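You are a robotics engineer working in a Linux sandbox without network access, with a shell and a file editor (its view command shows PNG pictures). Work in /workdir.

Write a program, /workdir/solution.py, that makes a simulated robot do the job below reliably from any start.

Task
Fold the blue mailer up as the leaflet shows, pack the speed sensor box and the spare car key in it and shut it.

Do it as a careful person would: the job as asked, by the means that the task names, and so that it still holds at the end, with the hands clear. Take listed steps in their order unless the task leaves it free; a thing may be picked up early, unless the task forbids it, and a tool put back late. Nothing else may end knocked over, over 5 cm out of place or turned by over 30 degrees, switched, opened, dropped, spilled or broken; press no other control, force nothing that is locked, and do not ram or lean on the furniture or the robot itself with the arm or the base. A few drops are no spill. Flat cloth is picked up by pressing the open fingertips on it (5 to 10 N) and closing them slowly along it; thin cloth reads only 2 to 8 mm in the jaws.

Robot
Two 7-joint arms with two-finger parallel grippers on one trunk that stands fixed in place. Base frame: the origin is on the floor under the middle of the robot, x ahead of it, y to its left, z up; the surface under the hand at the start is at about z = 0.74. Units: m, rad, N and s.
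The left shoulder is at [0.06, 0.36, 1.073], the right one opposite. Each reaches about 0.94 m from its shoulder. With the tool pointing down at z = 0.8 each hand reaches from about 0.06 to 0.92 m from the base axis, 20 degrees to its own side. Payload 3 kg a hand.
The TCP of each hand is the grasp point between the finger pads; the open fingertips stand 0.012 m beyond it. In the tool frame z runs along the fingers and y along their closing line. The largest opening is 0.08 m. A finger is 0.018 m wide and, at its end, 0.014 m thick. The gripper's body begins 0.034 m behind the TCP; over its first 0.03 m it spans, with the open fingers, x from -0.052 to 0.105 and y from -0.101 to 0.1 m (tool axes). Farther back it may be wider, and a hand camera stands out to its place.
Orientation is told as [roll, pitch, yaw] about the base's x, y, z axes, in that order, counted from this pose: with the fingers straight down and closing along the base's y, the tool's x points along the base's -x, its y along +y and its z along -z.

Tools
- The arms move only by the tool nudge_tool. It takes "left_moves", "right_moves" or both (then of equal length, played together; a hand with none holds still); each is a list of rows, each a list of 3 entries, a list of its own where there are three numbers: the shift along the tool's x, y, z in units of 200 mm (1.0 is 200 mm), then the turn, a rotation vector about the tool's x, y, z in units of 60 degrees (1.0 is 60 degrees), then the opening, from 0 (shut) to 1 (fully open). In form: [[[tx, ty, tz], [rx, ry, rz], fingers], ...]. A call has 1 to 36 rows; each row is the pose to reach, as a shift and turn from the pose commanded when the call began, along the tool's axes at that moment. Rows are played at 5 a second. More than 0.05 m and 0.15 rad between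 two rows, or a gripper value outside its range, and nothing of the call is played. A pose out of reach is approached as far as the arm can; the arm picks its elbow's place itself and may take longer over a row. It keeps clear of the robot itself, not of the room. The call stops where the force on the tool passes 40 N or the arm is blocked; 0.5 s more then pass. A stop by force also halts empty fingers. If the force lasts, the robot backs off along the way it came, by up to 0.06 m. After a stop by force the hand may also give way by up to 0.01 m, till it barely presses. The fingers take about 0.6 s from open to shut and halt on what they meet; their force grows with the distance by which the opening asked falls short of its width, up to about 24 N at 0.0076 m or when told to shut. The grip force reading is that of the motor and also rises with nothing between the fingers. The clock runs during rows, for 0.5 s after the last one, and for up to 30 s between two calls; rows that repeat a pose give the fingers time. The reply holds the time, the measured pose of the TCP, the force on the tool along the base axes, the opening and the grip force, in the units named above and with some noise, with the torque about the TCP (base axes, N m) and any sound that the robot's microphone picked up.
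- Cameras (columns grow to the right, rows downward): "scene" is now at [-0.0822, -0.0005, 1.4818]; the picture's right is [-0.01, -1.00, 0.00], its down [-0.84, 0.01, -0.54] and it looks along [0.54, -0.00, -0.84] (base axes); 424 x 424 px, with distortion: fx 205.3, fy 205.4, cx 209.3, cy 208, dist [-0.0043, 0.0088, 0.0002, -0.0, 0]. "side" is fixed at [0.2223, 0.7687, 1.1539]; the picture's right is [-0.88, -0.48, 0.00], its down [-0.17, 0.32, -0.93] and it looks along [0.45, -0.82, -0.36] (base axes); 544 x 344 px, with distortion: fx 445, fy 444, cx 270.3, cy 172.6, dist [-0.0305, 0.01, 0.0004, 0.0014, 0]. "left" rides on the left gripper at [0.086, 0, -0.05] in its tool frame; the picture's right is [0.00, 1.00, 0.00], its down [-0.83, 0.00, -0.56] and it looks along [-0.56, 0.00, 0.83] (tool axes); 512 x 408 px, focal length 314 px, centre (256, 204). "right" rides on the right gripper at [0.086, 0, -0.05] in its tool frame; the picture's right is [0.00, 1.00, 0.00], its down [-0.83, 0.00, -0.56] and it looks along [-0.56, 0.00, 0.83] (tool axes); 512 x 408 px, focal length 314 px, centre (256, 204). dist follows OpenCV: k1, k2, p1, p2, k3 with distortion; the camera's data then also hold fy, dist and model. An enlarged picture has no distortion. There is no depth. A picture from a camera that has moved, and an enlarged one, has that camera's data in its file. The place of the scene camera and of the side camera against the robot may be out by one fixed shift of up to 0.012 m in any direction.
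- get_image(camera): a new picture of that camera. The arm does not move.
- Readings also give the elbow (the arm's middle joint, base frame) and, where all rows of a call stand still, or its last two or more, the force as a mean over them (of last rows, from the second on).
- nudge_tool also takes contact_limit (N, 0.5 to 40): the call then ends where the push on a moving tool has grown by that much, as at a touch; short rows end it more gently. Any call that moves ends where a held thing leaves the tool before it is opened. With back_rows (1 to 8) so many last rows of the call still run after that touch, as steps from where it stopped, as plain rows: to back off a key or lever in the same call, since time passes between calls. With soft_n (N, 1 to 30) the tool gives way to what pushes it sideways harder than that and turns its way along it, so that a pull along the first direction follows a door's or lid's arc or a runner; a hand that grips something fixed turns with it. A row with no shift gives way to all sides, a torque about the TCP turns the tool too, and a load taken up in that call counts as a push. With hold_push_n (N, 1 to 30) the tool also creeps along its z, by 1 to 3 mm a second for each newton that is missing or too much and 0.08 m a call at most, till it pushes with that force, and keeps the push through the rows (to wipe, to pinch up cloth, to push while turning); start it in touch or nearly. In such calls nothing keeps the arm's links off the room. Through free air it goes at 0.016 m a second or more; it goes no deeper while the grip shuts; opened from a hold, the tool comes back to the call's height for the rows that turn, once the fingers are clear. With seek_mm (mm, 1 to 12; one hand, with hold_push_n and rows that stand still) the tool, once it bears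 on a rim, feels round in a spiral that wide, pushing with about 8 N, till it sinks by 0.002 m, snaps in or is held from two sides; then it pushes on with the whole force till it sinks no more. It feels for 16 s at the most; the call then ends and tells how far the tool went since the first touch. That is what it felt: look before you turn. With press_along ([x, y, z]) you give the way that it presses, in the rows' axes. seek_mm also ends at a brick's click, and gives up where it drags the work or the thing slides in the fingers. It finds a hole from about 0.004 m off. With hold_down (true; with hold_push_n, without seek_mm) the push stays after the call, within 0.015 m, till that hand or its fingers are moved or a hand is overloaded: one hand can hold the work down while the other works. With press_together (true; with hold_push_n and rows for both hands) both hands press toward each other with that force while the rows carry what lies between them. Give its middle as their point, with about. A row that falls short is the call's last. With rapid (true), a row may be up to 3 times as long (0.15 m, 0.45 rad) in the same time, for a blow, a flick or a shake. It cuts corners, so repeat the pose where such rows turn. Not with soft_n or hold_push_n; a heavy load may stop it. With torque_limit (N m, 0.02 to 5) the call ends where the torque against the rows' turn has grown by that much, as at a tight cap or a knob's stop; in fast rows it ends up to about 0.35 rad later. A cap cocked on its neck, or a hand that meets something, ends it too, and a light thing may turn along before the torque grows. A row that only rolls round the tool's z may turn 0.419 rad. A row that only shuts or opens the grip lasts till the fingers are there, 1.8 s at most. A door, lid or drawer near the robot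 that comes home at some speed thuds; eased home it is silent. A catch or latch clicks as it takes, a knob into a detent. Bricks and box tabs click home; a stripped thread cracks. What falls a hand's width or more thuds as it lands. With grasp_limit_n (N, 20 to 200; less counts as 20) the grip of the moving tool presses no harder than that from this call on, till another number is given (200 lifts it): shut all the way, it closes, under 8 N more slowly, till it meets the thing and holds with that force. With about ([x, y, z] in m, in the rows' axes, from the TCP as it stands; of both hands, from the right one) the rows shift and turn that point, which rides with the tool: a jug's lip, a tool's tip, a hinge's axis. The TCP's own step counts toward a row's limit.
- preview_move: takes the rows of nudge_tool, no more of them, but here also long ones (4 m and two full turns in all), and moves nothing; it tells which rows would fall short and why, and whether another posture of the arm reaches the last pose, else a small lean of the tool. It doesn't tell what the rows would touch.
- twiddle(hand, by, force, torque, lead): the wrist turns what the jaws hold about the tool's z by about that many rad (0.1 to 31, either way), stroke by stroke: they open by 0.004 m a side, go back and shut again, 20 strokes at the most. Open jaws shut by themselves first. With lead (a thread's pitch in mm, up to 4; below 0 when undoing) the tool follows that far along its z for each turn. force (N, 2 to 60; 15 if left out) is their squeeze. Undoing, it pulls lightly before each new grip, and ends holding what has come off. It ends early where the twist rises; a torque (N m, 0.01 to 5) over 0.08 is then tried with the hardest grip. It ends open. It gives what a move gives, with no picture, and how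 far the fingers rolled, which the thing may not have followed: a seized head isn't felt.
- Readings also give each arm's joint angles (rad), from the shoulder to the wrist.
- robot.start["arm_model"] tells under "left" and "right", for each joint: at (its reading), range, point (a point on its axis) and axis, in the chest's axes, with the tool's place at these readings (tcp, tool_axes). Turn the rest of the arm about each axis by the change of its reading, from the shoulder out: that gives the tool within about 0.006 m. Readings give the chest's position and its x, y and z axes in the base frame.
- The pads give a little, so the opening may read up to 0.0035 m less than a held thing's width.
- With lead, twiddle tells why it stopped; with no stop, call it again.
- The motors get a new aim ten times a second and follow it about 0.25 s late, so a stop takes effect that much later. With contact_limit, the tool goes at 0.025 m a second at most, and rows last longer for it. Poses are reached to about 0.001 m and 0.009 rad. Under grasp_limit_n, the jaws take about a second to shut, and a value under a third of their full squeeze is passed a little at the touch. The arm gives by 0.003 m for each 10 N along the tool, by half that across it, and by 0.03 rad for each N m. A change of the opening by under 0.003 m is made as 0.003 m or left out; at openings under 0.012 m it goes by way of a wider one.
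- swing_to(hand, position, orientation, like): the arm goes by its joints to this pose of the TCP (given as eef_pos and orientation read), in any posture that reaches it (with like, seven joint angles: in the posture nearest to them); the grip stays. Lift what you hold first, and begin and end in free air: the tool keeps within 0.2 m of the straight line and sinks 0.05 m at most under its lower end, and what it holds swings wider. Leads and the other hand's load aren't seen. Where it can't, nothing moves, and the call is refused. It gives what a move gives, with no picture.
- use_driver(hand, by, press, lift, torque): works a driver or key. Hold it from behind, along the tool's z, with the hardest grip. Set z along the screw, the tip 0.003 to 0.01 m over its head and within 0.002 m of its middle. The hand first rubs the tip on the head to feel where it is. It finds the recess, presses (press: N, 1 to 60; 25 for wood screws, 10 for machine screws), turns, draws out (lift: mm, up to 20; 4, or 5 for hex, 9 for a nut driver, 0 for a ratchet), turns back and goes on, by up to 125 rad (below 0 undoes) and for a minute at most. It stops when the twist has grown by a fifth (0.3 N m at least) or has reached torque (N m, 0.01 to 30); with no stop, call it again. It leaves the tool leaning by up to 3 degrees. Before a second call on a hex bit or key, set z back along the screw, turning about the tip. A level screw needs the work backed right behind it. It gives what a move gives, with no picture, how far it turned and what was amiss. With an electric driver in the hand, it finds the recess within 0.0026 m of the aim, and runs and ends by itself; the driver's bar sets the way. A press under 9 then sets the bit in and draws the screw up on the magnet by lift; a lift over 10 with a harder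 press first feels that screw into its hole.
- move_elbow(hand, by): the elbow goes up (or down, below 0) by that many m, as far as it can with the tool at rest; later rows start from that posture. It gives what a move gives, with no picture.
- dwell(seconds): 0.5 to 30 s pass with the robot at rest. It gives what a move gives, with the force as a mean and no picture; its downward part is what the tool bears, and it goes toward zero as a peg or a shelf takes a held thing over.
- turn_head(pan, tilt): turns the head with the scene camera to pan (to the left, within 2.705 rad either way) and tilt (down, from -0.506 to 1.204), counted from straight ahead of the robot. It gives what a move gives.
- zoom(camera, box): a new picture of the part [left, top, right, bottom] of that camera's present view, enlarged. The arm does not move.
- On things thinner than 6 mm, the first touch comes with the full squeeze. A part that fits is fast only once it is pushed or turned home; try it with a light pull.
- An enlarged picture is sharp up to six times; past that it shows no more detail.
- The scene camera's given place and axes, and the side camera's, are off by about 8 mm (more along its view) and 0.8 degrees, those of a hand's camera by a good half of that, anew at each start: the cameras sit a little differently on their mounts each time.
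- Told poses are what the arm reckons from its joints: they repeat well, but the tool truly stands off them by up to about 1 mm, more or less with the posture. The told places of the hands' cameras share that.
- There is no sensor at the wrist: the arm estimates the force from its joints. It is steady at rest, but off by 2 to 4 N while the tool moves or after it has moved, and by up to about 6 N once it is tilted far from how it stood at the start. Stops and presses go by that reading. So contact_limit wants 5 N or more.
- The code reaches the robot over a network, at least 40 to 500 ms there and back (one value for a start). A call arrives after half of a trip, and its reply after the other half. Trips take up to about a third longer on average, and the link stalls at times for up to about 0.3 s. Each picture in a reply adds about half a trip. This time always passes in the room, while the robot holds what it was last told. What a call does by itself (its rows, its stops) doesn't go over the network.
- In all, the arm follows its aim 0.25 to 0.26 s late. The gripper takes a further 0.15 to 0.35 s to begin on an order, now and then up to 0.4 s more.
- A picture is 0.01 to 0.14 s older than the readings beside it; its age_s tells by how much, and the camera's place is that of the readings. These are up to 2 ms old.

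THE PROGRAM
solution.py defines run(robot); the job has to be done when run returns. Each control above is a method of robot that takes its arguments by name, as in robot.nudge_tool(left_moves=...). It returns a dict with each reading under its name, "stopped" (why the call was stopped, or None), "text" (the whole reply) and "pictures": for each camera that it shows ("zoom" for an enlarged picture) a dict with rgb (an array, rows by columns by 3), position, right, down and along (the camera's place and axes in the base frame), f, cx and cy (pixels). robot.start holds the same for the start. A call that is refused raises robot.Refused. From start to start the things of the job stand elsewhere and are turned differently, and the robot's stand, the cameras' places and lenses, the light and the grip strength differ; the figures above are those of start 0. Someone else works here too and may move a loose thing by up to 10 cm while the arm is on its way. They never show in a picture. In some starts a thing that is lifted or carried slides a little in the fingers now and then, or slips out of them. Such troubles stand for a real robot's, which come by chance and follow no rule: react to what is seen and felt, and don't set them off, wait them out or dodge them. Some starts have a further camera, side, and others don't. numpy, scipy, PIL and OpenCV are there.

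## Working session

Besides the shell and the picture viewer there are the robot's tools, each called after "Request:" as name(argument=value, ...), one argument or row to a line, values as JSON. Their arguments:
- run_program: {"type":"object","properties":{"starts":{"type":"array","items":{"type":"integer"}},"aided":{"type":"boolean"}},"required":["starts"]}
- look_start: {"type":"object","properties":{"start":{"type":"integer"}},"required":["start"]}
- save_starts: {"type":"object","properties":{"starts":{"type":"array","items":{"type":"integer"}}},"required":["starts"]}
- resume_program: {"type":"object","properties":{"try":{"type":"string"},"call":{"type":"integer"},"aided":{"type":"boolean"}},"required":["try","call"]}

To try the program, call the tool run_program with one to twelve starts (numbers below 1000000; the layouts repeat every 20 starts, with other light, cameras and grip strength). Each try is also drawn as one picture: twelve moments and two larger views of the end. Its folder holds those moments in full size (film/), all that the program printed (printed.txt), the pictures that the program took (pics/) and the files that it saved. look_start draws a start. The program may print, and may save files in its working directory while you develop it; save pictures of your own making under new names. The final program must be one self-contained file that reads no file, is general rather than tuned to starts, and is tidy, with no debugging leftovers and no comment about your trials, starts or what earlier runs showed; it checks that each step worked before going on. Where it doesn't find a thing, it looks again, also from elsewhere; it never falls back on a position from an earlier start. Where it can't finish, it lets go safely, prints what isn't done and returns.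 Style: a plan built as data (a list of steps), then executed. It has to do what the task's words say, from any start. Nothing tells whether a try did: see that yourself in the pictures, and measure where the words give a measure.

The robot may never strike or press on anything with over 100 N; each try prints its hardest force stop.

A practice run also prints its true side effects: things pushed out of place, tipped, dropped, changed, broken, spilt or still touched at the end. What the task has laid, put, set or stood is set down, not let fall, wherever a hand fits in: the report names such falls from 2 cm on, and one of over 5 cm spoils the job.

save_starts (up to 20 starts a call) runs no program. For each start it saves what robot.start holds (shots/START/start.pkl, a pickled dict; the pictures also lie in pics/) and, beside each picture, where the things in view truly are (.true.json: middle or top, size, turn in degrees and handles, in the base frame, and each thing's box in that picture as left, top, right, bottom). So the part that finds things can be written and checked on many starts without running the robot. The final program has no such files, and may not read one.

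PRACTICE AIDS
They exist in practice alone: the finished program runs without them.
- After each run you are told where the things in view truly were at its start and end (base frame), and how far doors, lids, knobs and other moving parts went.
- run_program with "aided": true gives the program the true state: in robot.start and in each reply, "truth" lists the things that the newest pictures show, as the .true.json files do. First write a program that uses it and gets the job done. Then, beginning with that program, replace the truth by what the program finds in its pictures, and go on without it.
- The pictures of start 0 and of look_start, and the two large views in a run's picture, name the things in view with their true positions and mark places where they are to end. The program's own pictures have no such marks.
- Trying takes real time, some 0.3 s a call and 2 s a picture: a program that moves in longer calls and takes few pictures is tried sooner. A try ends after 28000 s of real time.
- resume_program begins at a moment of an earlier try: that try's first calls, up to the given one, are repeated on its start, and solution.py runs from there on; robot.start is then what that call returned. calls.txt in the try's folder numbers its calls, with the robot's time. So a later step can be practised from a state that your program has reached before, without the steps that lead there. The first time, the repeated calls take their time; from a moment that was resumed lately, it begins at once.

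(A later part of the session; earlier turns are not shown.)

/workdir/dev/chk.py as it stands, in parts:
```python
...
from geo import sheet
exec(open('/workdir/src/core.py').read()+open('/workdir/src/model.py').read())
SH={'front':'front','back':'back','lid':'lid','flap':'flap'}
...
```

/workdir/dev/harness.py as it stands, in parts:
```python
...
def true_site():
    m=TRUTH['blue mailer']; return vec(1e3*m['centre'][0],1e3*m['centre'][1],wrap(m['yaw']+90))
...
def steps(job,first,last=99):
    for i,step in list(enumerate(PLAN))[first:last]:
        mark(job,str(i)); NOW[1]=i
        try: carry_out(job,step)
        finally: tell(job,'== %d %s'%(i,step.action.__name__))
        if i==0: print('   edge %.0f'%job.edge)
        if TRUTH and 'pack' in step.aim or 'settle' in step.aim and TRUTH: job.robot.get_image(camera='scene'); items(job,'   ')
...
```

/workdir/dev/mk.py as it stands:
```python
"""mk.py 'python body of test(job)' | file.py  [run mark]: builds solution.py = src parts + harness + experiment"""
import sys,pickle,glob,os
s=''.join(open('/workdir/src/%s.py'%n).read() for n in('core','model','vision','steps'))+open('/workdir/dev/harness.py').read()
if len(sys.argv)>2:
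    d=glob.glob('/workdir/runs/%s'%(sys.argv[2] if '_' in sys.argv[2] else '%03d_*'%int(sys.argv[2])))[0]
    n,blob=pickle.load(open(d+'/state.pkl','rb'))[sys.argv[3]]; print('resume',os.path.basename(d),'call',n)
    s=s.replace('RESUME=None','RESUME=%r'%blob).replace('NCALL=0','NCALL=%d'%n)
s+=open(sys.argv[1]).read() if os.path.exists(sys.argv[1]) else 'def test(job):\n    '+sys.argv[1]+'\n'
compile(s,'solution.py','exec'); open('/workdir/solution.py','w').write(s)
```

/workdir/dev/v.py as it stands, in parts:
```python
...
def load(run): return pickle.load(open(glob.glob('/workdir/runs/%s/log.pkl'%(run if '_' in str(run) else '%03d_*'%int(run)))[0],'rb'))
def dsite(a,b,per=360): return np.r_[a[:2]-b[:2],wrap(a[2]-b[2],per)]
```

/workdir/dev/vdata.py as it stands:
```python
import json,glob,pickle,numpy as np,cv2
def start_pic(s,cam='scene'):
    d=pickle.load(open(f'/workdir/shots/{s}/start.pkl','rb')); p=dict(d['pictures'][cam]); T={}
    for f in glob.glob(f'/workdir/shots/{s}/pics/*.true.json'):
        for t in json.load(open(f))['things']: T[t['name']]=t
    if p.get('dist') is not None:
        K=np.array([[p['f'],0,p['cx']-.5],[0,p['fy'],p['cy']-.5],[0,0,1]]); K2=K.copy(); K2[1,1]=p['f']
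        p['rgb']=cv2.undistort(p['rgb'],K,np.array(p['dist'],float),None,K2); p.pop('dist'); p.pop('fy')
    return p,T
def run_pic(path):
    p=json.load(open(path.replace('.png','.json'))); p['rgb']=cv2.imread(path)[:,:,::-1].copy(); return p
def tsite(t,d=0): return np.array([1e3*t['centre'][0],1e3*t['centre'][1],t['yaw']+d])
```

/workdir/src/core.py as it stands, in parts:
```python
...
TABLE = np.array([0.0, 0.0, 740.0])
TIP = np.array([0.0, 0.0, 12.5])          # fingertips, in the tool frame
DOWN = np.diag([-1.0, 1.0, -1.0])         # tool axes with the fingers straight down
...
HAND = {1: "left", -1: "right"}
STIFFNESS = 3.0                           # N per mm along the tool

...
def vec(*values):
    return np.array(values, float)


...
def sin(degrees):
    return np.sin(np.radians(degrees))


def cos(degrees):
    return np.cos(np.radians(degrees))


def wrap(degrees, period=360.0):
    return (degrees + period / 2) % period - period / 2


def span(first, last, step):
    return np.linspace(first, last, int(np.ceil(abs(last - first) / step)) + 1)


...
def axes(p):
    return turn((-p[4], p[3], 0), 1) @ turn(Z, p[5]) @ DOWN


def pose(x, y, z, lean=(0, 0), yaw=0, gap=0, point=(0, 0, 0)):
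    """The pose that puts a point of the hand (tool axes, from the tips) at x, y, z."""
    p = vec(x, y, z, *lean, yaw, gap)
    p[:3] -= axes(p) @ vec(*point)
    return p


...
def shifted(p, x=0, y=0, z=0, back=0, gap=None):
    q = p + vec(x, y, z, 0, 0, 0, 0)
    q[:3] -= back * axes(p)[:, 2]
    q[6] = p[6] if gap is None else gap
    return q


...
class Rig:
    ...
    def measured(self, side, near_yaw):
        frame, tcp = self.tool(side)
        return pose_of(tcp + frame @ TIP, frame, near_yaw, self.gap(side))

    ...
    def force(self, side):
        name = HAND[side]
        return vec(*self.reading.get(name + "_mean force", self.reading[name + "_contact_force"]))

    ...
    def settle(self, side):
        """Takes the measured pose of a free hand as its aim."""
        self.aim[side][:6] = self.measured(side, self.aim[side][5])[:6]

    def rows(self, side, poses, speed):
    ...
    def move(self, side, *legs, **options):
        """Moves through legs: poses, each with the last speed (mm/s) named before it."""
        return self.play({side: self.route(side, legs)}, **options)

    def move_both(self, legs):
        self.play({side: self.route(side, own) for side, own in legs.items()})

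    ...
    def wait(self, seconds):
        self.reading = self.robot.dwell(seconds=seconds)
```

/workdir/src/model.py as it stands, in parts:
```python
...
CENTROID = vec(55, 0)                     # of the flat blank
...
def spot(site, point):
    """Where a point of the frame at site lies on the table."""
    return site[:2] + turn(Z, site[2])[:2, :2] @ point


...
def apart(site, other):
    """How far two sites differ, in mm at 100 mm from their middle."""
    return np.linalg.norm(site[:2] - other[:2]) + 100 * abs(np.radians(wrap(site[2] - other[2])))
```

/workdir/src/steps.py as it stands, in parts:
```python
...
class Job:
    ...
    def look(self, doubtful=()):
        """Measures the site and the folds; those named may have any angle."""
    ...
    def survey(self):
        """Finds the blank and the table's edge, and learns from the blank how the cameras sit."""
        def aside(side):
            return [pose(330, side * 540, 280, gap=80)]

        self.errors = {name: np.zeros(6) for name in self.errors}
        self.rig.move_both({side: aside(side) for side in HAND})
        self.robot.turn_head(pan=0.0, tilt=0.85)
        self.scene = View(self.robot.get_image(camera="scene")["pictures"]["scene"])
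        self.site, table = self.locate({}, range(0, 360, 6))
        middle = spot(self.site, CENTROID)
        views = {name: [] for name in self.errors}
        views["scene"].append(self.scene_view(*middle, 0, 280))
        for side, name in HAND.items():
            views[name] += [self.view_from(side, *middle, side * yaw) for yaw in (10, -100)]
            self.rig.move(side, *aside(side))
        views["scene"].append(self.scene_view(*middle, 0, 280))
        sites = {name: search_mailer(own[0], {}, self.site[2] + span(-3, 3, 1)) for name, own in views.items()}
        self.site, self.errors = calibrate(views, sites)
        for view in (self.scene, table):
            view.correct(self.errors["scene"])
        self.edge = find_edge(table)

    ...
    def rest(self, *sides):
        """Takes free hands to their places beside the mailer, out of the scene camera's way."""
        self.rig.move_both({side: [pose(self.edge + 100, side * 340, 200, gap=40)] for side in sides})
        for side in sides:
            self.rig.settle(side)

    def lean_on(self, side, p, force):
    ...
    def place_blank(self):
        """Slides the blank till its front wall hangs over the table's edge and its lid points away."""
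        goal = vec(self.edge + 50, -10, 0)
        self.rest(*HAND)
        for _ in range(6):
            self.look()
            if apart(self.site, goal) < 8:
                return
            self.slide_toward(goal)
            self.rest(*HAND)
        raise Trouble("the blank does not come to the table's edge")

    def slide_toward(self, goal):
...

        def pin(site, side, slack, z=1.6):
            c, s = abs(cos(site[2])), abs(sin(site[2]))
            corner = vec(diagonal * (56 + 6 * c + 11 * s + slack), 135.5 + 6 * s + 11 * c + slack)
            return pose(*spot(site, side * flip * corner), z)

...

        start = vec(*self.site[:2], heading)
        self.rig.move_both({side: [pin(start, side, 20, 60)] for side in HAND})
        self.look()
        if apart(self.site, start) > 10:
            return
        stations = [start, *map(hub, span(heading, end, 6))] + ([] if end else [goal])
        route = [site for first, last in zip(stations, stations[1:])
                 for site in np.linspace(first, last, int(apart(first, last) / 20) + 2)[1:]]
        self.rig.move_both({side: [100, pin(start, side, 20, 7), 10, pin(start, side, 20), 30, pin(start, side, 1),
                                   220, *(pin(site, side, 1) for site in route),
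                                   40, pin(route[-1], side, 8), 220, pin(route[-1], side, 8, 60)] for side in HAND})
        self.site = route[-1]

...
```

Request:
resume_program(
  try="051_start2",
  call=36,
  aided=true,
)

```text
start 2: the program ran to its end; ended at 149 s after 43 calls; force stops 0; side effects: none; picture: runs/052_start2/film.png
truly, at the start (base frame, m): blue mailer middle [0.603, -0.074, 0.741], turned 109.0 degrees; speed sensor box middle [0.507, 0.34, 0.75], turned 98.0 degrees; blue mailer inside top [0.599, -0.075, 0.743], turned 109.0 degrees; spare car key middle [0.63, -0.375, 0.748], turned -103.0 degrees; blue mailer left back ear middle [0.562, -0.201, 0.741], turned to 0.0 degrees (shut 90.0, open 0.0); blue mailer left inner wall middle [0.663, -0.25, 0.741], turned to -0.0 degrees (shut 90.0, open 0.0); blue mailer left wall top middle [0.652, -0.219, 0.741], turned to -0.0 degrees (shut 90.0, open 0.0); blue mailer left lid wing middle [0.481, -0.22, 0.741], turned to 0.0 degrees (shut 90.0, open 0.0); blue mailer right inner wall middle [0.543, 0.102, 0.741], turned to -0.0 degrees (shut 90.0, open 0.0); blue mailer left outer wall middle [0.641, -0.186, 0.741], turned to -0.0 degrees (shut 90.0, open 0.0); blue mailer right wall top middle [0.554, 0.071, 0.741], turned to -0.0 degrees (shut 90.0, open 0.0); blue mailer right outer wall middle [0.565, 0.039, 0.741], turned to -0.0 degrees (shut 90.0, open 0.0); blue mailer right back ear middle [0.492, 0.002, 0.741], turned to 0.0 degrees (shut 90.0, open 0.0); blue mailer back wall middle [0.525, -0.1, 0.741], turned to -0.0 degrees (shut 90.0, open 0.0); blue mailer lid middle [0.449, -0.126, 0.741], turned to -0.0 degrees (shut 90.0, open 0.0); blue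 mailer left front ear middle [0.714, -0.15, 0.741], turned to -0.0 degrees (shut 90.0, open 0.0)
truly, at the end (base frame, m): blue mailer middle [0.473, -0.01, 0.742], turned -92.0 degrees; speed sensor box middle [0.626, 0.44, 0.75], turned 180.0 degrees; blue mailer inside top [0.477, -0.01, 0.743], turned -92.0 degrees; spare car key middle [0.505, -0.441, 0.748], turned -90.0 degrees; blue mailer right inner wall middle [0.466, -0.196, 0.742], turned to 0.0 degrees (shut 90.0, open 0.0); blue mailer left inner wall middle [0.48, 0.176, 0.742], turned to 0.0 degrees (shut 90.0, open 0.0); blue mailer right wall top middle [0.467, -0.163, 0.741], turned to 0.0 degrees (shut 90.0, open 0.0); blue mailer left wall top middle [0.478, 0.143, 0.742], turned to 0.0 degrees (shut 90.0, open 0.0); blue mailer right outer wall middle [0.468, -0.129, 0.742], turned to -0.0 degrees (shut 90.0, open 0.0); blue mailer right back ear middle [0.549, -0.12, 0.742], turned to 0.6 degrees (shut 90.0, open 0.0); blue mailer left outer wall middle [0.477, 0.109, 0.742], turned to -0.0 degrees (shut 90.0, open 0.0); blue mailer left back ear middle [0.557, 0.095, 0.742], turned to 0.2 degrees (shut 90.0, open 0.0); blue mailer right lid wing middle [0.631, -0.115, 0.742], turned to 0.0 degrees (shut 90.0, open 0.0); blue mailer right front ear middle [0.388, -0.114, 0.741], turned to 0.0 degrees (shut 90.0, open 0.0); blue mailer left front ear middle [0.396, 0.101, 0.741], turned to 0.0 degrees (shut 90.0, open 0.0); blue mailer left lid wing middle [0.639, 0.083, 0.742], turned to 0.0 degrees (shut 90.0, open 0.0)
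truly, parts that move: blue mailer left back ear turns from 90 (shut) to 0 (open) degrees: 0 at the start, 0 to 0.2 on the way, 0.2 at the end; blue mailer left inner wall turns from 90 (shut) to 0 (open) degrees: -0 at the start, -0 to -0 on the way, 0 at the end; blue mailer left wall top turns from 90 (shut) to 0 (open) degrees: -0 at the start, -0 to -0 on the way, 0 at the end; blue mailer left lid wing turns from 90 (shut) to 0 (open) degrees: 0 at the start, 0 to 0 on the way, 0 at the end; blue mailer right inner wall turns from 90 (shut) to 0 (open) degrees: -0 at the start, -0 to -0 on the way, 0 at the end; blue mailer left outer wall turns from 90 (shut) to 0 (open) degrees: -0 at the start, -0 to -0 on the way, -0 at the end; blue mailer right wall top turns from 90 (shut) to 0 (open) degrees: -0 at the start, -0 to -0 on the way, 0 at the end; blue mailer right outer wall turns from 90 (shut) to 0 (open) degrees: -0 at the start, -0 to -0 on the way, -0 at the end
   fit mis 0.001 err [ 0.5 -0.3 -0.6] 
   fit mis 0.001 err [ 0.5 -0.5 -0.7] 
   fit mis 0.148 err [-29.6 -10.7  20. ] 
   fit mis 0.001 err [ 1.  -1.4 -0.5] 
   fit mis 0.001 err [ 1.3 -1.1 -0.4] 
   fit mis 0.000 err [ 1.4 -0.9 -0.4] 
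   fit mis 0.001 err [ 1.1 -0.2 -0.2] 
   fit mis 0.000 err [ 1.3  0.1 -0.1] 
   fit mis 0.001 err [ 0.7 -0.3  0.1] 
   fit mis 0.004 err [ 1.3 -0.8  0.1] 
   fit mis 0.182 err [-30.2 -47.5  29.8] 
   fit mis 0.002 err [ 1.5 -0.4 -0.5] 
   fit mis 0.002 err [ 1.7 -0.2 -0.4] 
   fit mis 0.003 err [ 1.8 -0.3 -0.4] 
   fit mis 0.166 err [-19.9 -38.7  22. ] 
   fit mis 0.002 err [ 0.6 -0.2 -0.3] 
   fit mis 0.002 err [ 1.1 -0.  -0.2] 
   fit mis 0.003 err [ 1.2 -0.1 -0.2] 
== 3 place_blank t148 n74  | 473 -10 -2 | j1 0.8 -0.8
HALT Trouble("the blank does not come to the table's edge")
   at [('test', 1153), ('steps', 1131), ('carry_out', 1052), ('place_blank', 762)]
halt t148 n75  | 473 -10 -2 | j1 0.8 -0.8 | lag [0. 0. 0.] F [-0. -0. -1.] gap 39.9
halt t148 n75  | 473 -10 -2 | j1 0.8 -0.8 | lag [0. 0. 0.] F [ 2. -1. -1.] gap 40.3
marks 3:37 end:79
```

```bash
cd /workdir && cat > /tmp/t4.py <<'E'
exec(open('/workdir/dev/v.py').read())
for e in load(sys.argv[1]):
    if e[0]=='fit': t=e[1]['truth']['blue mailer']; print(e[1]['n'],'expected',e[2],'true',tsite(t,90),t['centre'][2],t['tilt'])
E
python3 /tmp/t4.py 52; ls runs/052_start2/film
```

```text
39 expected [603.3 -74.3 198.4] true [603. -74. 199.] 0.741 0
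41 expected [603.5 -74.3 198.4] true [603. -74. 199.] 0.741 0
44 expected [572.2  44.9 -87. ] true [613. 108. 246.] 0.742 0
45 expected [ 618.  104. -117.] true [613. 108. 246.] 0.742 0
46 expected [ 614.   106.6 -114.5] true [613. 108. 246.] 0.742 0
48 expected [ 614.3  106.9 -114.4] true [613. 108. 246.] 0.742 0
51 expected [572.2  44.9 -87. ] true [583.  60. 265.] 0.742 0
53 expected [584.1  59.8 -95.2] true [583.  60. 265.] 0.742 0
56 expected [572.2  44.9 -87. ] true [573.  44. -88.] 0.742 0
58 expected [573.7  43.7 -87.9] true [573.  44. -88.] 0.742 0
61 expected [465.1 -10.    0. ] true [565.  28. -43.] 0.742 0
62 expected [566.  28. -42.] true [565.  28. -43.] 0.742 0
63 expected [566.5  27.6 -43.5] true [565.  28. -43.] 0.742 0
65 expected [566.7  27.8 -43.4] true [565.  28. -43.] 0.742 0
68 expected [465.1 -10.    0. ] true [546.  23. -36.] 0.742 0
69 expected [546.  24. -36.] true [546.  23. -36.] 0.742 0
70 expected [546.6  22.8 -36.3] true [546.  23. -36.] 0.742 0
72 expected [547.1  23.  -36.2] true [546.  23. -36.] 0.742 0
00_0s.png
01_17s.png
02_34s.png
03_47s.png
04_60s.png
05_69s.png
06_88s.png
07_101s.png
08_119s.png
09_133s.png
10_148s.png
11_149s.png
```

View /workdir/runs/052_start2/film.png

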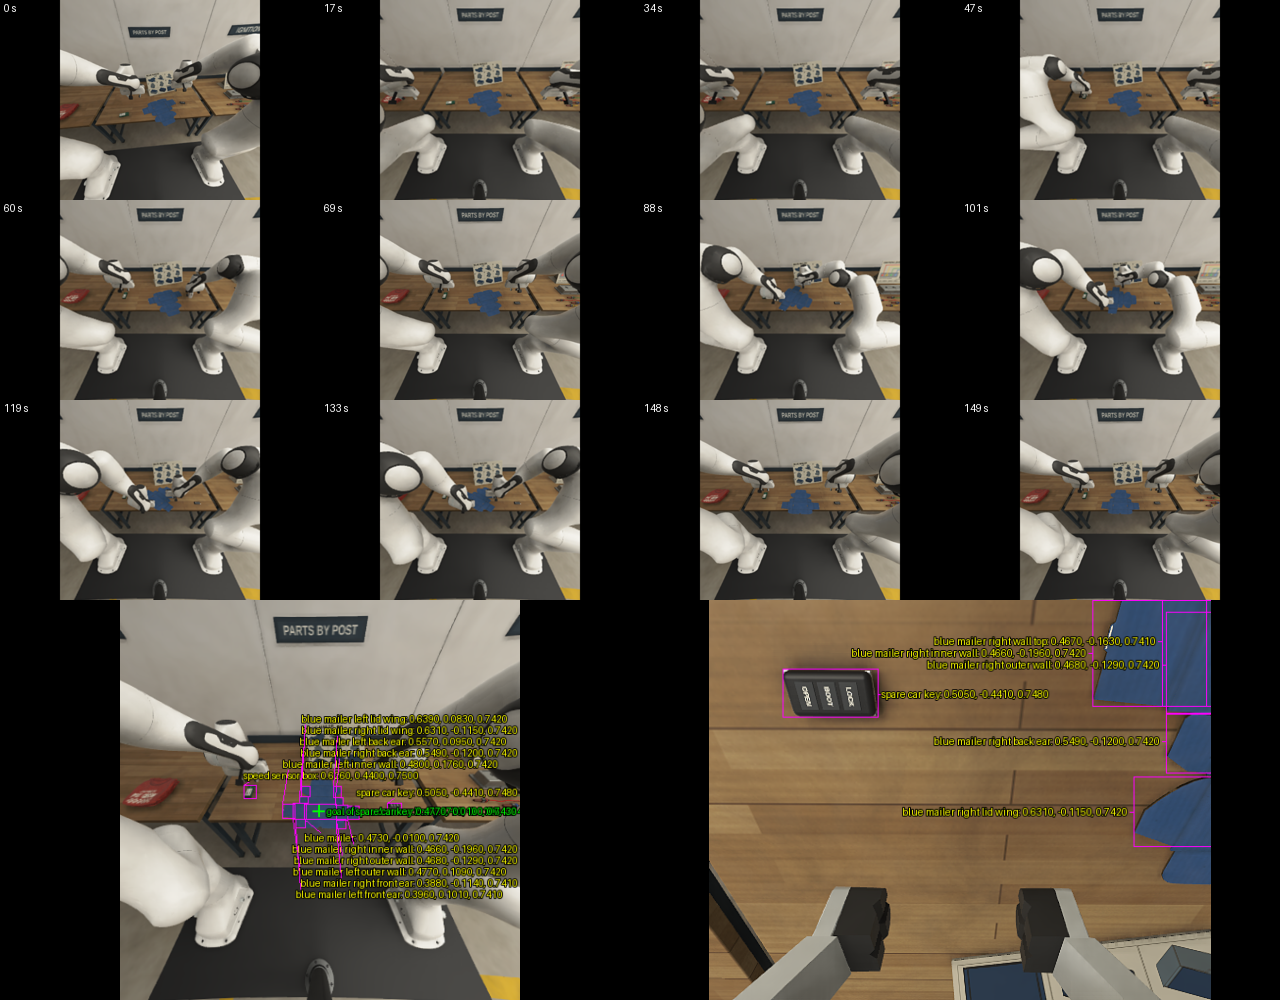

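```bash
cd /workdir && cat > dev/x20.py <<'E'
def test(job):
    rig=job.rig
    def stroke(z,step,dh,probe=False,slack=1,lean=0):
        job.look(); h=wrap(job.site[2]); diagonal=1 if dh<0 else -1
        flip=np.sign(spot(job.site,(62*diagonal,146))[1]-job.site[1])
        def pin(site,side,sl,z=z):
            c,s=abs(cos(site[2])),abs(sin(site[2]))
            return pose(*spot(site,side*flip*vec(diagonal*(56+6*c+11*s+sl),135.5+6*s+11*c+sl)),z)
        hub=lambda a: vec(*spot(vec(job.edge+160,-10,a),-CENTROID),a)
        start=vec(*job.site[:2],h); rig.move_both({s:[pin(start,s,20,60),100,pin(start,s,20,7),10,pin(start,s,20)] for s in HAND})
        if probe:
            for zz in(1,0,-1,-2):
                rig.move_both({s:[4,pin(start,s,20,zz)] for s in HAND}); rig.wait(1); print('   probe',zz,*['z %.1f F %.1f'%(rig.measured(s,0)[2],rig.force(s)[2]) for s in HAND])
            rig.move_both({s:[4,pin(start,s,20)] for s in HAND})
        st=[start,*map(hub,span(h,h+dh,6))]
        route=[x for a,b in zip(st,st[1:]) for x in np.linspace(a,b,int(apart(a,b)/step)+2)[1:]]
        try:
            rig.move_both({s:[20,pin(start,s,slack)] for s in HAND})
            out=''
            for part in np.array_split(route,3):
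                rig.move_both({s:[pin(x,s,slack) for x in part] for s in HAND}); job.robot.get_image(camera='scene')
                out+=' | %s z %.1f %.1f'%(dsite(true_site(),part[-1]),*[rig.measured(s,0)[2] for s in HAND])
        except Trouble as e: out+=' STOP'
        print('z',z,'step',step,'slack',slack,out)
        rig.move_both({s:[20,shifted(rig.aim[s],z=5),200,shifted(rig.aim[s],z=60)] for s in HAND}); rig.rest=None; job.rest(*HAND)
    global fit_mailer
    fit_mailer=_fit
    job.site=vec(473,-10,-2)
    stroke(0.8,20,-50,True)
    stroke(0.8,8,60)
    stroke(1.6,8,-60,slack=3)
    stroke(0.8,20,60,True,slack=3)
    stroke(0.4,8,-60,slack=2)
E
python3 dev/mk.py dev/x20.py 52 end
```

```text
resume 052_start2 call 79
```

Request:
resume_program(
  try="052_start2",
  call=79,
  aided=true,
)

```text
start 2: the program ran to its end; ended at 262 s after 74 calls; force stops 2, the hardest at 68 N; side effects: none; picture: runs/053_start2/film.png
truly, at the start (base frame, m): blue mailer middle [0.603, -0.074, 0.741], turned 109.0 degrees; speed sensor box middle [0.507, 0.34, 0.75], turned 98.0 degrees; blue mailer inside top [0.599, -0.075, 0.743], turned 109.0 degrees; spare car key middle [0.63, -0.375, 0.748], turned -103.0 degrees; blue mailer left back ear middle [0.562, -0.201, 0.741], turned to 0.0 degrees (shut 90.0, open 0.0); blue mailer left inner wall middle [0.663, -0.25, 0.741], turned to -0.0 degrees (shut 90.0, open 0.0); blue mailer left wall top middle [0.652, -0.219, 0.741], turned to -0.0 degrees (shut 90.0, open 0.0); blue mailer left lid wing middle [0.481, -0.22, 0.741], turned to 0.0 degrees (shut 90.0, open 0.0); blue mailer right inner wall middle [0.543, 0.102, 0.741], turned to -0.0 degrees (shut 90.0, open 0.0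); blue mailer left outer wall middle [0.641, -0.186, 0.741], turned to -0.0 degrees (shut 90.0, open 0.0); blue mailer right wall top middle [0.554, 0.071, 0.741], turned to -0.0 degrees (shut 90.0, open 0.0); blue mailer right outer wall middle [0.565, 0.039, 0.741], turned to -0.0 degrees (shut 90.0, open 0.0); blue mailer right back ear middle [0.492, 0.002, 0.741], turned to 0.0 degrees (shut 90.0, open 0.0); blue mailer back wall middle [0.525, -0.1, 0.741], turned to -0.0 degrees (shut 90.0, open 0.0); blue mailer lid middle [0.449, -0.126, 0.741], turned to -0.0 degrees (shut 90.0, open 0.0); blue mailer left front ear middle [0.714, -0.15, 0.741], turned to -0.0 degrees (shut 90.0, open 0.0)
truly, at the end (base frame, m): blue mailer middle [0.52, -0.016, 0.742], turned -82.0 degrees; speed sensor box middle [0.626, 0.44, 0.75], turned 180.0 degrees; blue mailer inside top [0.524, -0.015, 0.743], turned -82.0 degrees; spare car key middle [0.505, -0.441, 0.748], turned -90.0 degrees; blue mailer right inner wall middle [0.546, -0.2, 0.742], turned to 0.1 degrees (shut 90.0, open 0.0); blue mailer left inner wall middle [0.493, 0.168, 0.742], turned to 0.1 degrees (shut 90.0, open 0.0); blue mailer right wall top middle [0.541, -0.167, 0.742], turned to 0.1 degrees (shut 90.0, open 0.0); blue mailer left wall top middle [0.498, 0.136, 0.742], turned to -0.0 degrees (shut 90.0, open 0.0); blue mailer right outer wall middle [0.536, -0.134, 0.742], turned to -0.0 degrees (shut 90.0, open 0.0); blue mailer right front ear middle [0.455, -0.134, 0.742], turned to 0.2 degrees (shut 90.0, open 0.0); blue mailer left outer wall middle [0.503, 0.102, 0.742], turned to 0.0 degrees (shut 90.0, open 0.0); blue mailer left back ear middle [0.584, 0.102, 0.742], turned to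 0.0 degrees (shut 90.0, open 0.0); blue mailer right back ear middle [0.614, -0.111, 0.745], turned to 7.9 degrees (shut 90.0, open 0.0); blue mailer left front ear middle [0.425, 0.079, 0.742], turned to 0.2 degrees (shut 90.0, open 0.0); blue mailer left lid wing middle [0.666, 0.105, 0.742], turned to 0.0 degrees (shut 90.0, open 0.0); blue mailer right lid wing middle [0.694, -0.091, 0.742], turned to 0.3 degrees (shut 90.0, open 0.0)
truly, parts that move: blue mailer left back ear turns from 90 (shut) to 0 (open) degrees: 0 at the start, 0 to 1.3 on the way, 0 at the end; blue mailer left inner wall turns from 90 (shut) to 0 (open) degrees: -0 at the start, -0 to 0.1 on the way, 0.1 at the end; blue mailer left wall top turns from 90 (shut) to 0 (open) degrees: -0 at the start, -0 to -0 on the way, -0 at the end; blue mailer left lid wing turns from 90 (shut) to 0 (open) degrees: 0 at the start, 0 to 0 on the way, 0 at the end; blue mailer right inner wall turns from 90 (shut) to 0 (open) degrees: -0 at the start, -0 to 0.1 on the way, 0.1 at the end; blue mailer left outer wall turns from 90 (shut) to 0 (open) degrees: -0 at the start, -0 to 2 on the way, 0 at the end; blue mailer right wall top turns from 90 (shut) to 0 (open) degrees: -0 at the start, -0 to 0.1 on the way, 0.1 at the end; blue mailer right outer wall turns from 90 (shut) to 0 (open) degrees: -0 at the start, -0 to 0.1 on the way, -0 at the end
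   probe 1 z 1.5 F 0.0 z 0.3 F 1.4
   probe 0 z 0.6 F 0.0 z -0.5 F 0.8
   probe -1 z -0.2 F 1.8 z -1.6 F 0.6
   probe -2 z -0.2 F 3.6 z -2.5 F 0.6
   [93] stopped: stopped in row 3 (right hand): the force on the tool passed its limit at 68 N (the readings are from after the stop); the commanded pose is now the me
z 0.8 step 20 slack 1  STOP
z 0.8 step 8 slack 1  | [-6.  -2.1 -1.7] z 0.9 0.7 | [-5.1 -4.2 -1.7] z 1.1 0.3 | [-0.5 -6.  -0.7] z 2.0 1.6
z 1.6 step 8 slack 3  | [-0.3 -0.6  2.4] z 0.0 2.3 | [-2.3  0.   2.4] z 0.6 2.7 | [  1.  -15.   14.4] z 0.2 2.7
   probe 1 z 1.1 F -0.6 z 0.2 F 0.5
   probe 0 z 0.1 F -0.5 z 0.2 F 0.5
   probe -1 z -0.1 F 2.0 z -0.3 F 3.1
   probe -2 z -0.1 F 5.4 z -0.3 F 5.4
z 0.8 step 20 slack 3  | [ 1.1  1.1 -3.4] z 0.6 0.1 | [-0.5  1.2 -3.4] z 0.8 0.3 | [ 0.5  2.2 -2.4] z 0.7 0.1
   [151] stopped: stopped in row 9 (left hand): the force on the tool passed its limit at 40 N (the readings are from after the stop); the commanded pose is now the mea
z 0.4 step 8 slack 2  | [0.6 1.8 2.4] z 0.5 0.9 | [0.3 0.3 2.4] z -0.2 0.9 STOP
marks end:153
```

```bash
cd /workdir && cat > dev/x21.py <<'E'
def test(job):
    rig=job.rig
    def err(s):
        m=rig.measured(s,rig.aim[s][5]); return m[:6]-rig.aim[s][:6]
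    P=[pose(500,340,200),pose(600,100,30),pose(420,60,30),pose(700,160,30),pose(560,60,60,lean=(0,50)),pose(450,40,60,lean=(-35,0)),pose(560,45,60,lean=(0,25),yaw=-90),pose(500,340,200)]
    def tour(tag):
        print(tag)
        for p in P:
            rig.move(1,p); a=err(1); rig.wait(1); print('  ',np.round(a,2).tolist()[:3],np.round(err(1),2).tolist(),'j1 %.2f'%rig.reading['left_joint angles'][0])
    np.set_printoptions(precision=2)
    rig.move(-1,pose(400,-450,250))
    tour('plain'); print(rig.reading['text'][:900])
    rig.settle(1); tour('settled')
    rig.reading=job.robot.swing_to(hand='left',position=[0.5,0.34,0.9525],orientation=[0,0,0],like=job.robot.start['left_joint angles']); rig.aim[1]=pose(500,340,200); print(err(1),rig.reading['text'][:200])
    tour('swung')
E
python3 dev/mk.py dev/x21.py
```

```text
(no output)
```

Request:
run_program(
  starts=[2],
)

```text
start 2: the program ran to its end; ended at 107 s after 50 calls; force stops 0; side effects: none; picture: runs/054_start2/film.png
truly, at the start (base frame, m): blue mailer middle [0.603, -0.074, 0.741], turned 109.0 degrees; speed sensor box middle [0.507, 0.34, 0.75], turned 98.0 degrees; blue mailer inside top [0.599, -0.075, 0.743], turned 109.0 degrees; spare car key middle [0.63, -0.375, 0.748], turned -103.0 degrees; blue mailer left back ear middle [0.562, -0.201, 0.741], turned to 0.0 degrees (shut 90.0, open 0.0); blue mailer left inner wall middle [0.663, -0.25, 0.741], turned to -0.0 degrees (shut 90.0, open 0.0); blue mailer left wall top middle [0.652, -0.219, 0.741], turned to -0.0 degrees (shut 90.0, open 0.0); blue mailer left lid wing middle [0.481, -0.22, 0.741], turned to 0.0 degrees (shut 90.0, open 0.0); blue mailer right inner wall middle [0.543, 0.102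, 0.741], turned to -0.0 degrees (shut 90.0, open 0.0); blue mailer left outer wall middle [0.641, -0.186, 0.741], turned to -0.0 degrees (shut 90.0, open 0.0); blue mailer right wall top middle [0.554, 0.071, 0.741], turned to -0.0 degrees (shut 90.0, open 0.0); blue mailer right outer wall middle [0.565, 0.039, 0.741], turned to -0.0 degrees (shut 90.0, open 0.0); blue mailer right back ear middle [0.492, 0.002, 0.741], turned to 0.0 degrees (shut 90.0, open 0.0); blue mailer back wall middle [0.525, -0.1, 0.741], turned to -0.0 degrees (shut 90.0, open 0.0); blue mailer lid middle [0.449, -0.126, 0.741], turned to -0.0 degrees (shut 90.0, open 0.0); blue mailer left front ear middle [0.714, -0.15, 0.741], turned to -0.0 degrees (shut 90.0, open 0.0)
truly, at the end (base frame, m): blue mailer middle [0.603, -0.074, 0.741], turned 109.0 degrees; speed sensor box middle [0.507, 0.34, 0.75], turned 98.0 degrees; blue mailer inside top [0.599, -0.075, 0.743], turned 109.0 degrees; spare car key middle [0.63, -0.375, 0.748], turned -103.0 degrees; blue mailer right inner wall middle [0.543, 0.102, 0.741], turned to -0.0 degrees (shut 90.0, open 0.0); blue mailer right wall top middle [0.554, 0.071, 0.741], turned to -0.0 degrees (shut 90.0, open 0.0); blue mailer left lid wing middle [0.481, -0.22, 0.741], turned to 0.0 degrees (shut 90.0, open 0.0); blue mailer right outer wall middle [0.565, 0.039, 0.741], turned to -0.0 degrees (shut 90.0, open 0.0); blue mailer right front ear middle [0.645, 0.054, 0.741], turned to -0.0 degrees (shut 90.0, open 0.0); blue mailer left back ear middle [0.562, -0.201, 0.741], turned to 0.0 degrees (shut 90.0, open 0.0); blue mailer tuck flap middle [0.377, -0.151, 0.741], turned to -0.0 degrees (shut 90.0, open 0.0); blue mailer right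 back ear middle [0.492, 0.002, 0.741], turned to 0.0 degrees (shut 90.0, open 0.0); blue mailer lid middle [0.449, -0.126, 0.741], turned to -0.0 degrees (shut 90.0, open 0.0); blue mailer left inner wall middle [0.663, -0.25, 0.741], turned to -0.0 degrees (shut 90.0, open 0.0); blue mailer left wall top middle [0.652, -0.219, 0.741], turned to -0.0 degrees (shut 90.0, open 0.0); blue mailer right lid wing middle [0.417, -0.032, 0.741], turned to 0.0 degrees (shut 90.0, open 0.0)
truly, parts that move: blue mailer left back ear turns from 90 (shut) to 0 (open) degrees: 0 at the start, 0 to 0 on the way, 0 at the end; blue mailer left inner wall turns from 90 (shut) to 0 (open) degrees: -0 at the start, -0 to -0 on the way, -0 at the end; blue mailer left wall top turns from 90 (shut) to 0 (open) degrees: -0 at the start, -0 to -0 on the way, -0 at the end; blue mailer left lid wing turns from 90 (shut) to 0 (open) degrees: 0 at the start, 0 to 0 on the way, 0 at the end; blue mailer right inner wall turns from 90 (shut) to 0 (open) degrees: -0 at the start, -0 to -0 on the way, -0 at the end; blue mailer left outer wall turns from 90 (shut) to 0 (open) degrees: -0 at the start, -0 to -0 on the way, -0 at the end; blue mailer right wall top turns from 90 (shut) to 0 (open) degrees: -0 at the start, -0 to -0 on the way, -0 at the end; blue mailer right outer wall turns from 90 (shut) to 0 (open) degrees: -0 at the start, -0 to -0 on the way, -0 at the end
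.11, -0.17] j1 0.28
   [-0.18, -0.38, -0.13] [-0.4, -1.09, 0.39, 0.02, 0.13, -0.17] j1 -0.58
   [0.22, -0.04, 0.23] [-0.56, -0.54, 0.44, 0.16, 0.19, -0.15] j1 1.00
   [-0.84, -1.28, 0.57] [-1.02, -1.18, 0.47, 0.08, -0.02, -0.18] j1 0.28
   [-0.55, -0.23, 0.5] [-0.45, -0.62, 0.4, 0.23, 0.11, -0.11] j1 0.28
clock: 37.0
left_eef_pos: [0.4996, 0.3394, 0.9529]
left_orientation: [-0.002, 0.004, -0.002]
left_contact_force: [-1.6, 0.1, -1.5]
left_mean force: [-1.65, 0.08, -1.53]
left_wrist_torque: [0.05, -0.27, -0.01]
left_opening: 0.0
left_finger_force: 23.2
left_joint angles: [0.276, -0.136, -0.232, 2.564, -0.047, 0.716, 0.08]
left_elbow: [0.0999, 0.368, 1.397]
right_eef_pos: [0.4, -0.4497, 1.0028]
right_orientation: [0.004, 0.004, 0.0]
right_contact_force: [1.0, -0.2, -0.7]
right_mean force: [1.02, -0.23, -0.79]
right_wrist_torque: [-0.07, -0.04, 0.16]
right_opening: 0.0
right_finger_force: 22.2
right_joint angles: [-0.106, -0.527, -0.159, 2.773, -0.099, 0.897, -0.182]
right_elbow: [-0.029, -0.364, 1.387]
chest position: [0.0, 0.0, 1.0728]
chest axes: [[1.0, 0.0, 0.0], [0.0, 1.0, 0.0], [0.0, 0.0, 1.0]]
head pan, tilt: [-0.093, 0.747]
settled
   [0.46, -0.93, 0.0] [0.56, -0.93, 0.1, -0.29, 0.12, -0.11] j1 0.28
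   [0.94, 0.32, -0.4] [1.16, -0.13, -0.4, -0.29, 0.12, -0.11] j1 0.53
   [2.16, 0.17, -1.3] [2.16, 0.17, -1.3, -0.29, 0.12, -0.11] j1 0.77
   [1.56, 0.17, 0.0] [1.36, 0.27, -0.1, -0.29, 0.12, -0.11] j1 0.37
   [1.11, 0.07, -0.99] [1.09, -0.23, -0.89, 0.06, -0.32, -0.22] j1 -0.43
   [2.07, 0.5, -0.84] [1.69, -0.5, -0.82, -0.12, -0.01, -0.23] j1 1.00
   [1.02, 0.56, 0.05] [0.81, 0.36, 0.15, -0.04, -0.19, 0.1] j1 0.21
   [0.0, 0.1, -0.4] [0.2, -0.3, -0.6, -0.0, -0.0, 0.0] j1 0.21
[ 0.  -0.2 -0.5 -0.  -0.   0. ] clock: 72.5
left_eef_pos: [0.5, 0.3398, 0.952]
left_orientation: [0.0, 0.0, 0.0]
left_contact_force: [-0.3, 0.8, -1.0]
left_wrist_torque: [0.01, -0.09, 0.02]
left_opening: 0.0
left_finger_force: 23.4

swung
   [-0.2, -0.2, -0.1] [-0.2, -0.2, -0.1, -0.0, -0.0, 0.0] j1 0.21
   [-0.1, 1.0, 0.3] [-0.1, 1.12, 0.2, -0.0, -0.11, 0.0] j1 0.48
   [0.4, 0.12, -0.1] [0.4, 0.22, 0.1, -0.0, -0.11, 0.0] j1 0.71
   [-0.1, -0.78, 0.2] [-0.2, -0.88, 0.1, -0.0, -0.11, 0.0] j1 0.34
   [0.46, -0.59, -0.01] [-0.57, -0.49, -0.11, -0.15, 0.13, 0.17] j1 -0.50
   [0.25, 0.54, 0.75] [-0.03, -0.44, 0.26, -0.01, 0.17, 0.04] j1 0.99
   [-0.45, -0.37, 0.26] [-0.64, -0.57, 0.26, -0.28, -0.08, 0.15] j1 0.27
   [-0.3, -0.5, 0.4] [-0.5, -0.4, 0.2, -0.0, -0.0, 0.0] j1 0.27
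marks end:50
```

```bash
cd /workdir && python3 - <<'E'
s=open('src/core.py').read()
s=s.replace('''        """Takes the measured pose of a free hand as its aim."""
        self.aim[side][:6] = self.measured(side, self.aim[side][5])[:6]
''','''        """Takes the measured pose of a hand as its aim, as the robot does after a stop."""
        self.aim[side][:6] = self.measured(side, self.aim[side][5])[:6]

    def home(self, side):
        """Gives a free hand its aim anew as an absolute pose, with the arm in its usual posture."""
        p = self.aim[side]
        self.reading = self.robot.swing_to(
            hand=HAND[side], position=((shifted(p, back=TIP[2])[:3] + TABLE) / 1000).tolist(),
            orientation=Rotation.from_matrix(axes(p) @ DOWN).as_euler("xyz").tolist(),
            like=(POSTURE * [side, 1, side, 1, side, 1, side]).tolist())
''')
s=s.replace('''STIFFNESS = 3.0 ''','''POSTURE = np.array([0.0, -0.15, 0.0, 2.5, 0.0, 0.8, 0.0])   # joints of the left arm, elbow up
STIFFNESS = 3.0 ''')
open('src/core.py','w').write(s)
s=open('src/steps.py').read()
s=s.replace('''        self.rig.move_both({side: [pose(self.edge + 100, side * 340, 200, gap=40)] for side in sides})
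        for side in sides:
            self.rig.settle(side)
''','''        self.rig.move_both({side: [pose(self.edge + 100, side * 360, 210, gap=40)] for side in sides})
        for side in sides:
            self.rig.home(side)
''')
s=s.replace('''        self.robot.turn_head(pan''','''        for side in HAND:
            self.rig.home(side)
        self.robot.turn_head(pan''')
s=s.replace("def pin(site, side, slack, z=1.6):","def pin(site, side, slack, z=1.1):")
s=s.replace("int(apart(first, last) / 20) + 2)","int(apart(first, last) / 12) + 2)")
s=s.replace('''30, pin(start, side, 1),
                                   220, *(pin(site, side, 1) for site in route),
                                   40, pin(route[-1], side, 8),''','''30, pin(start, side, 2.5),
                                   220, *(pin(site, side, 2.5) for site in route), 5, pin(route[-1], side, 0.3),
                                   40, pin(route[-1], side, 8),''')
s=s.replace("            if apart(self.site, goal) < 8:\n","            if (abs(wrap(self.site - goal)) < (6, 15, 3)).all():\n")
open('src/steps.py','w').write(s)
E
sed -i 's/(abs(wrap(self.site - goal)) < (6, 15, 3)).all()/(abs(self.site - goal)[:2] < (6, 15)).all() and abs(wrap(self.site[2])) < 3/' src/steps.py
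python3 dev/mk.py 'steps(job,0)'
```

```text
(no output)
```

Request:
run_program(
  starts=[2],
  aided=true,
)

```text
start 2: the program ran to its end; ended at 185 s after 94 calls; force stops 0; side effects: none; picture: runs/055_start2/film.png
truly, at the start (base frame, m): blue mailer middle [0.603, -0.074, 0.741], turned 109.0 degrees; speed sensor box middle [0.507, 0.34, 0.75], turned 98.0 degrees; blue mailer inside top [0.599, -0.075, 0.743], turned 109.0 degrees; spare car key middle [0.63, -0.375, 0.748], turned -103.0 degrees; blue mailer left back ear middle [0.562, -0.201, 0.741], turned to 0.0 degrees (shut 90.0, open 0.0); blue mailer left inner wall middle [0.663, -0.25, 0.741], turned to -0.0 degrees (shut 90.0, open 0.0); blue mailer left wall top middle [0.652, -0.219, 0.741], turned to -0.0 degrees (shut 90.0, open 0.0); blue mailer left lid wing middle [0.481, -0.22, 0.741], turned to 0.0 degrees (shut 90.0, open 0.0); blue mailer right inner wall middle [0.543, 0.102, 0.741], turned to -0.0 degrees (shut 90.0, open 0.0); blue mailer left outer wall middle [0.641, -0.186, 0.741], turned to -0.0 degrees (shut 90.0, open 0.0); blue mailer right wall top middle [0.554, 0.071, 0.741], turned to -0.0 degrees (shut 90.0, open 0.0); blue mailer right outer wall middle [0.565, 0.039, 0.741], turned to -0.0 degrees (shut 90.0, open 0.0); blue mailer right back ear middle [0.492, 0.002, 0.741], turned to 0.0 degrees (shut 90.0, open 0.0); blue mailer back wall middle [0.525, -0.1, 0.741], turned to -0.0 degrees (shut 90.0, open 0.0); blue mailer lid middle [0.449, -0.126, 0.741], turned to -0.0 degrees (shut 90.0, open 0.0); blue mailer left front ear middle [0.714, -0.15, 0.741], turned to -0.0 degrees (shut 90.0, open 0.0)
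truly, at the end (base frame, m): blue mailer middle [0.474, -0.01, 0.742], turned -93.0 degrees; speed sensor box middle [0.625, 0.44, 0.75], turned -180.0 degrees; blue mailer inside top [0.478, -0.011, 0.743], turned -93.0 degrees; spare car key middle [0.505, -0.441, 0.748], turned -90.0 degrees; blue mailer right inner wall middle [0.465, -0.196, 0.742], turned to 0.0 degrees (shut 90.0, open 0.0); blue mailer left inner wall middle [0.484, 0.175, 0.742], turned to 0.0 degrees (shut 90.0, open 0.0); blue mailer right wall top middle [0.467, -0.163, 0.742], turned to 0.0 degrees (shut 90.0, open 0.0); blue mailer left wall top middle [0.482, 0.142, 0.742], turned to 0.1 degrees (shut 90.0, open 0.0); blue mailer right outer wall middle [0.468, -0.129, 0.742], turned to 0.0 degrees (shut 90.0, open 0.0); blue mailer right back ear middle [0.549, -0.122, 0.742], turned to 0.3 degrees (shut 90.0, open 0.0); blue mailer left outer wall middle [0.48, 0.108, 0.742], turned to 0.0 degrees (shut 90.0, open 0.0); blue mailer right lid wing middle [0.632, -0.118, 0.742], turned to 0.1 degrees (shut 90.0, open 0.0); blue mailer left back ear middle [0.56, 0.093, 0.742], turned to 0.8 degrees (shut 90.0, open 0.0); blue mailer right front ear middle [0.388, -0.114, 0.741], turned to 0.2 degrees (shut 90.0, open 0.0); blue mailer left front ear middle [0.399, 0.101, 0.741], turned to 0.1 degrees (shut 90.0, open 0.0); blue mailer left lid wing middle [0.642, 0.08, 0.742], turned to 0.1 degrees (shut 90.0, open 0.0)
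truly, parts that move: blue mailer left back ear turns from 90 (shut) to 0 (open) degrees: 0 at the start, 0 to 2.1 on the way, 0.8 at the end; blue mailer left inner wall turns from 90 (shut) to 0 (open) degrees: -0 at the start, -0 to -0 on the way, 0 at the end; blue mailer left wall top turns from 90 (shut) to 0 (open) degrees: -0 at the start, -0 to 0.1 on the way, 0.1 at the end; blue mailer left lid wing turns from 90 (shut) to 0 (open) degrees: 0 at the start, 0 to 0.1 on the way, 0.1 at the end; blue mailer right inner wall turns from 90 (shut) to 0 (open) degrees: -0 at the start, -0 to -0 on the way, 0 at the end; blue mailer left outer wall turns from 90 (shut) to 0 (open) degrees: -0 at the start, -0 to 0.1 on the way, 0 at the end; blue mailer right wall top turns from 90 (shut) to 0 (open) degrees: -0 at the start, -0 to -0 on the way, 0 at the end; blue mailer right outer wall turns from 90 (shut) to 0 (open) degrees: -0 at the start, -0 to -0 on the way, 0 at the end
   fit mis 0.001 err [-1.5 -8.7 -0.3] 
   cal 6.1s [ 0.3 -0.2 -0.3] [ 1.1  7.6  9.8 -0.5  0.5 -0.2] [ 4.6 -0.5 -7.2  0.1 -0.3  0.5] [4.  5.2 3.  0.2 0.3 0.2]
== 0 survey t31 n18  | 603 -74 -161 | j1 -2.6 -0.7
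   edge 415
   item speed err [2.3 1.2 0.6]
   item speed err [-0.3  0.8  0.5]
   item speed err [-0.2 -0.  -0. ]
== 1 put_aside t61 n30  | 603 -74 -161 | j1 0.0 -0.7
   item spare err [ 2.9 -2.1 -2.5]
   item spare err [0.8 0.5 0.1]
   item spare err [ 0.2  1.1 -0.5]
== 2 put_aside t82 n42  | 603 -74 -161 | j1 0.0 -0.0
   fit mis 0.001 err [ 0.5 -0.2 -0.3] 
   fit mis 0.001 err [ 0.5 -0.3 -0.4] 
   fit mis 0.001 err [ 1.2 -0.3 -0.4] 
   fit mis 0.004 err [ 1.5 -0.8 -0.4] 
   fit mis 0.000 err [ 1.  -0.3  0.2] 
   fit mis 0.001 err [ 1.4 -0.2  0.1] 
   fit mis 0.000 err [1.  0.2 0.2] 
   fit mis 0.001 err [1.3 0.4 0.1] 
   fit mis 0.000 err [ 1.2 -0.2  0.1] 
   fit mis 0.001 err [1.6 0.1 0.1] 
   fit mis 0.000 err [ 0.6  0.2 -0.1] 
   fit mis 0.001 err [ 0.9  0.6 -0.1] 
== 3 place_blank t184 n89  | 474 -10 -3 | j1 0.0 0.0
HALT Trouble("the blank does not come to the table's edge")
   at [('test', 1164), ('steps', 1142), ('carry_out', 1063), ('place_blank', 773)]
halt t184 n90  | 474 -10 -3 | j1 0.0 0.0 | lag [ 0.1 -0.2 -0.3] F [-1.  1. -1.] gap 39.7
halt t184 n90  | 474 -10 -3 | j1 0.0 0.0 | lag [-0.1  0.3  0.3] F [ 2. -1. -1.] gap 39.9
marks 0:0 1:18 2:30 3:42 end:94
```

```bash
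cd /workdir && python3 /tmp/t4.py 55; sed -n 1,8p runs/055_start2/calls.txt
```

```text
6 expected [602. -84. 198.] true [603. -74. 199.] 0.741 0
46 expected [603.3 -74.2 198.7] true [603. -74. 199.] 0.741 0
48 expected [603.5 -74.2 198.7] true [603. -74. 199.] 0.741 0
54 expected [571.8  44.9 -87. ] true [573.  44. -87.] 0.742 0
56 expected [574.2  43.7 -87.4] true [573.  44. -87.] 0.742 0
62 expected [464.7 -10.    0. ] true [474. -10.  -3.] 0.742 0
64 expected [475.  -10.3  -2.8] true [474. -10.  -3.] 0.742 0
69 expected [464.7 -10.    0. ] true [474. -11.  -3.] 0.742 0
71 expected [475.  -10.8  -2.8] true [474. -11.  -3.] 0.742 0
76 expected [464.7 -10.    0. ] true [474. -11.  -3.] 0.742 0
78 expected [475.2 -11.2  -2.9] true [474. -11.  -3.] 0.742 0
83 expected [464.7 -10.    0. ] true [475. -11.  -3.] 0.742 0
85 expected [475.6 -10.8  -3.1] true [475. -11.  -3.] 0.742 0
1 3.4 s nudge_tool
2 5.5 s swing_to
3 6.7 s swing_to
4 7.9 s turn_head
5 8.1 s get_image
6 8.3 s zoom
7 9.1 s zoom
8 13.1 s nudge_tool
```

```bash
cd /workdir && python3 - <<'E'
s=open('src/steps.py').read()
s=s.replace("(56 + 6 * c + 11 * s + slack), 135.5 + 6 * s + 11 * c + slack)","(56 + 6 * c + 9 * s + slack), 135 + 6 * s + 9 * c + slack)")
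s=s.replace("pin(route[-1], side, 0.3)","pin(route[-1], side, 0)")
open('src/steps.py','w').write(s)
E
python3 dev/mk.py 'steps(job,3)' 55 end
```

```text
resume 055_start2 call 94
```

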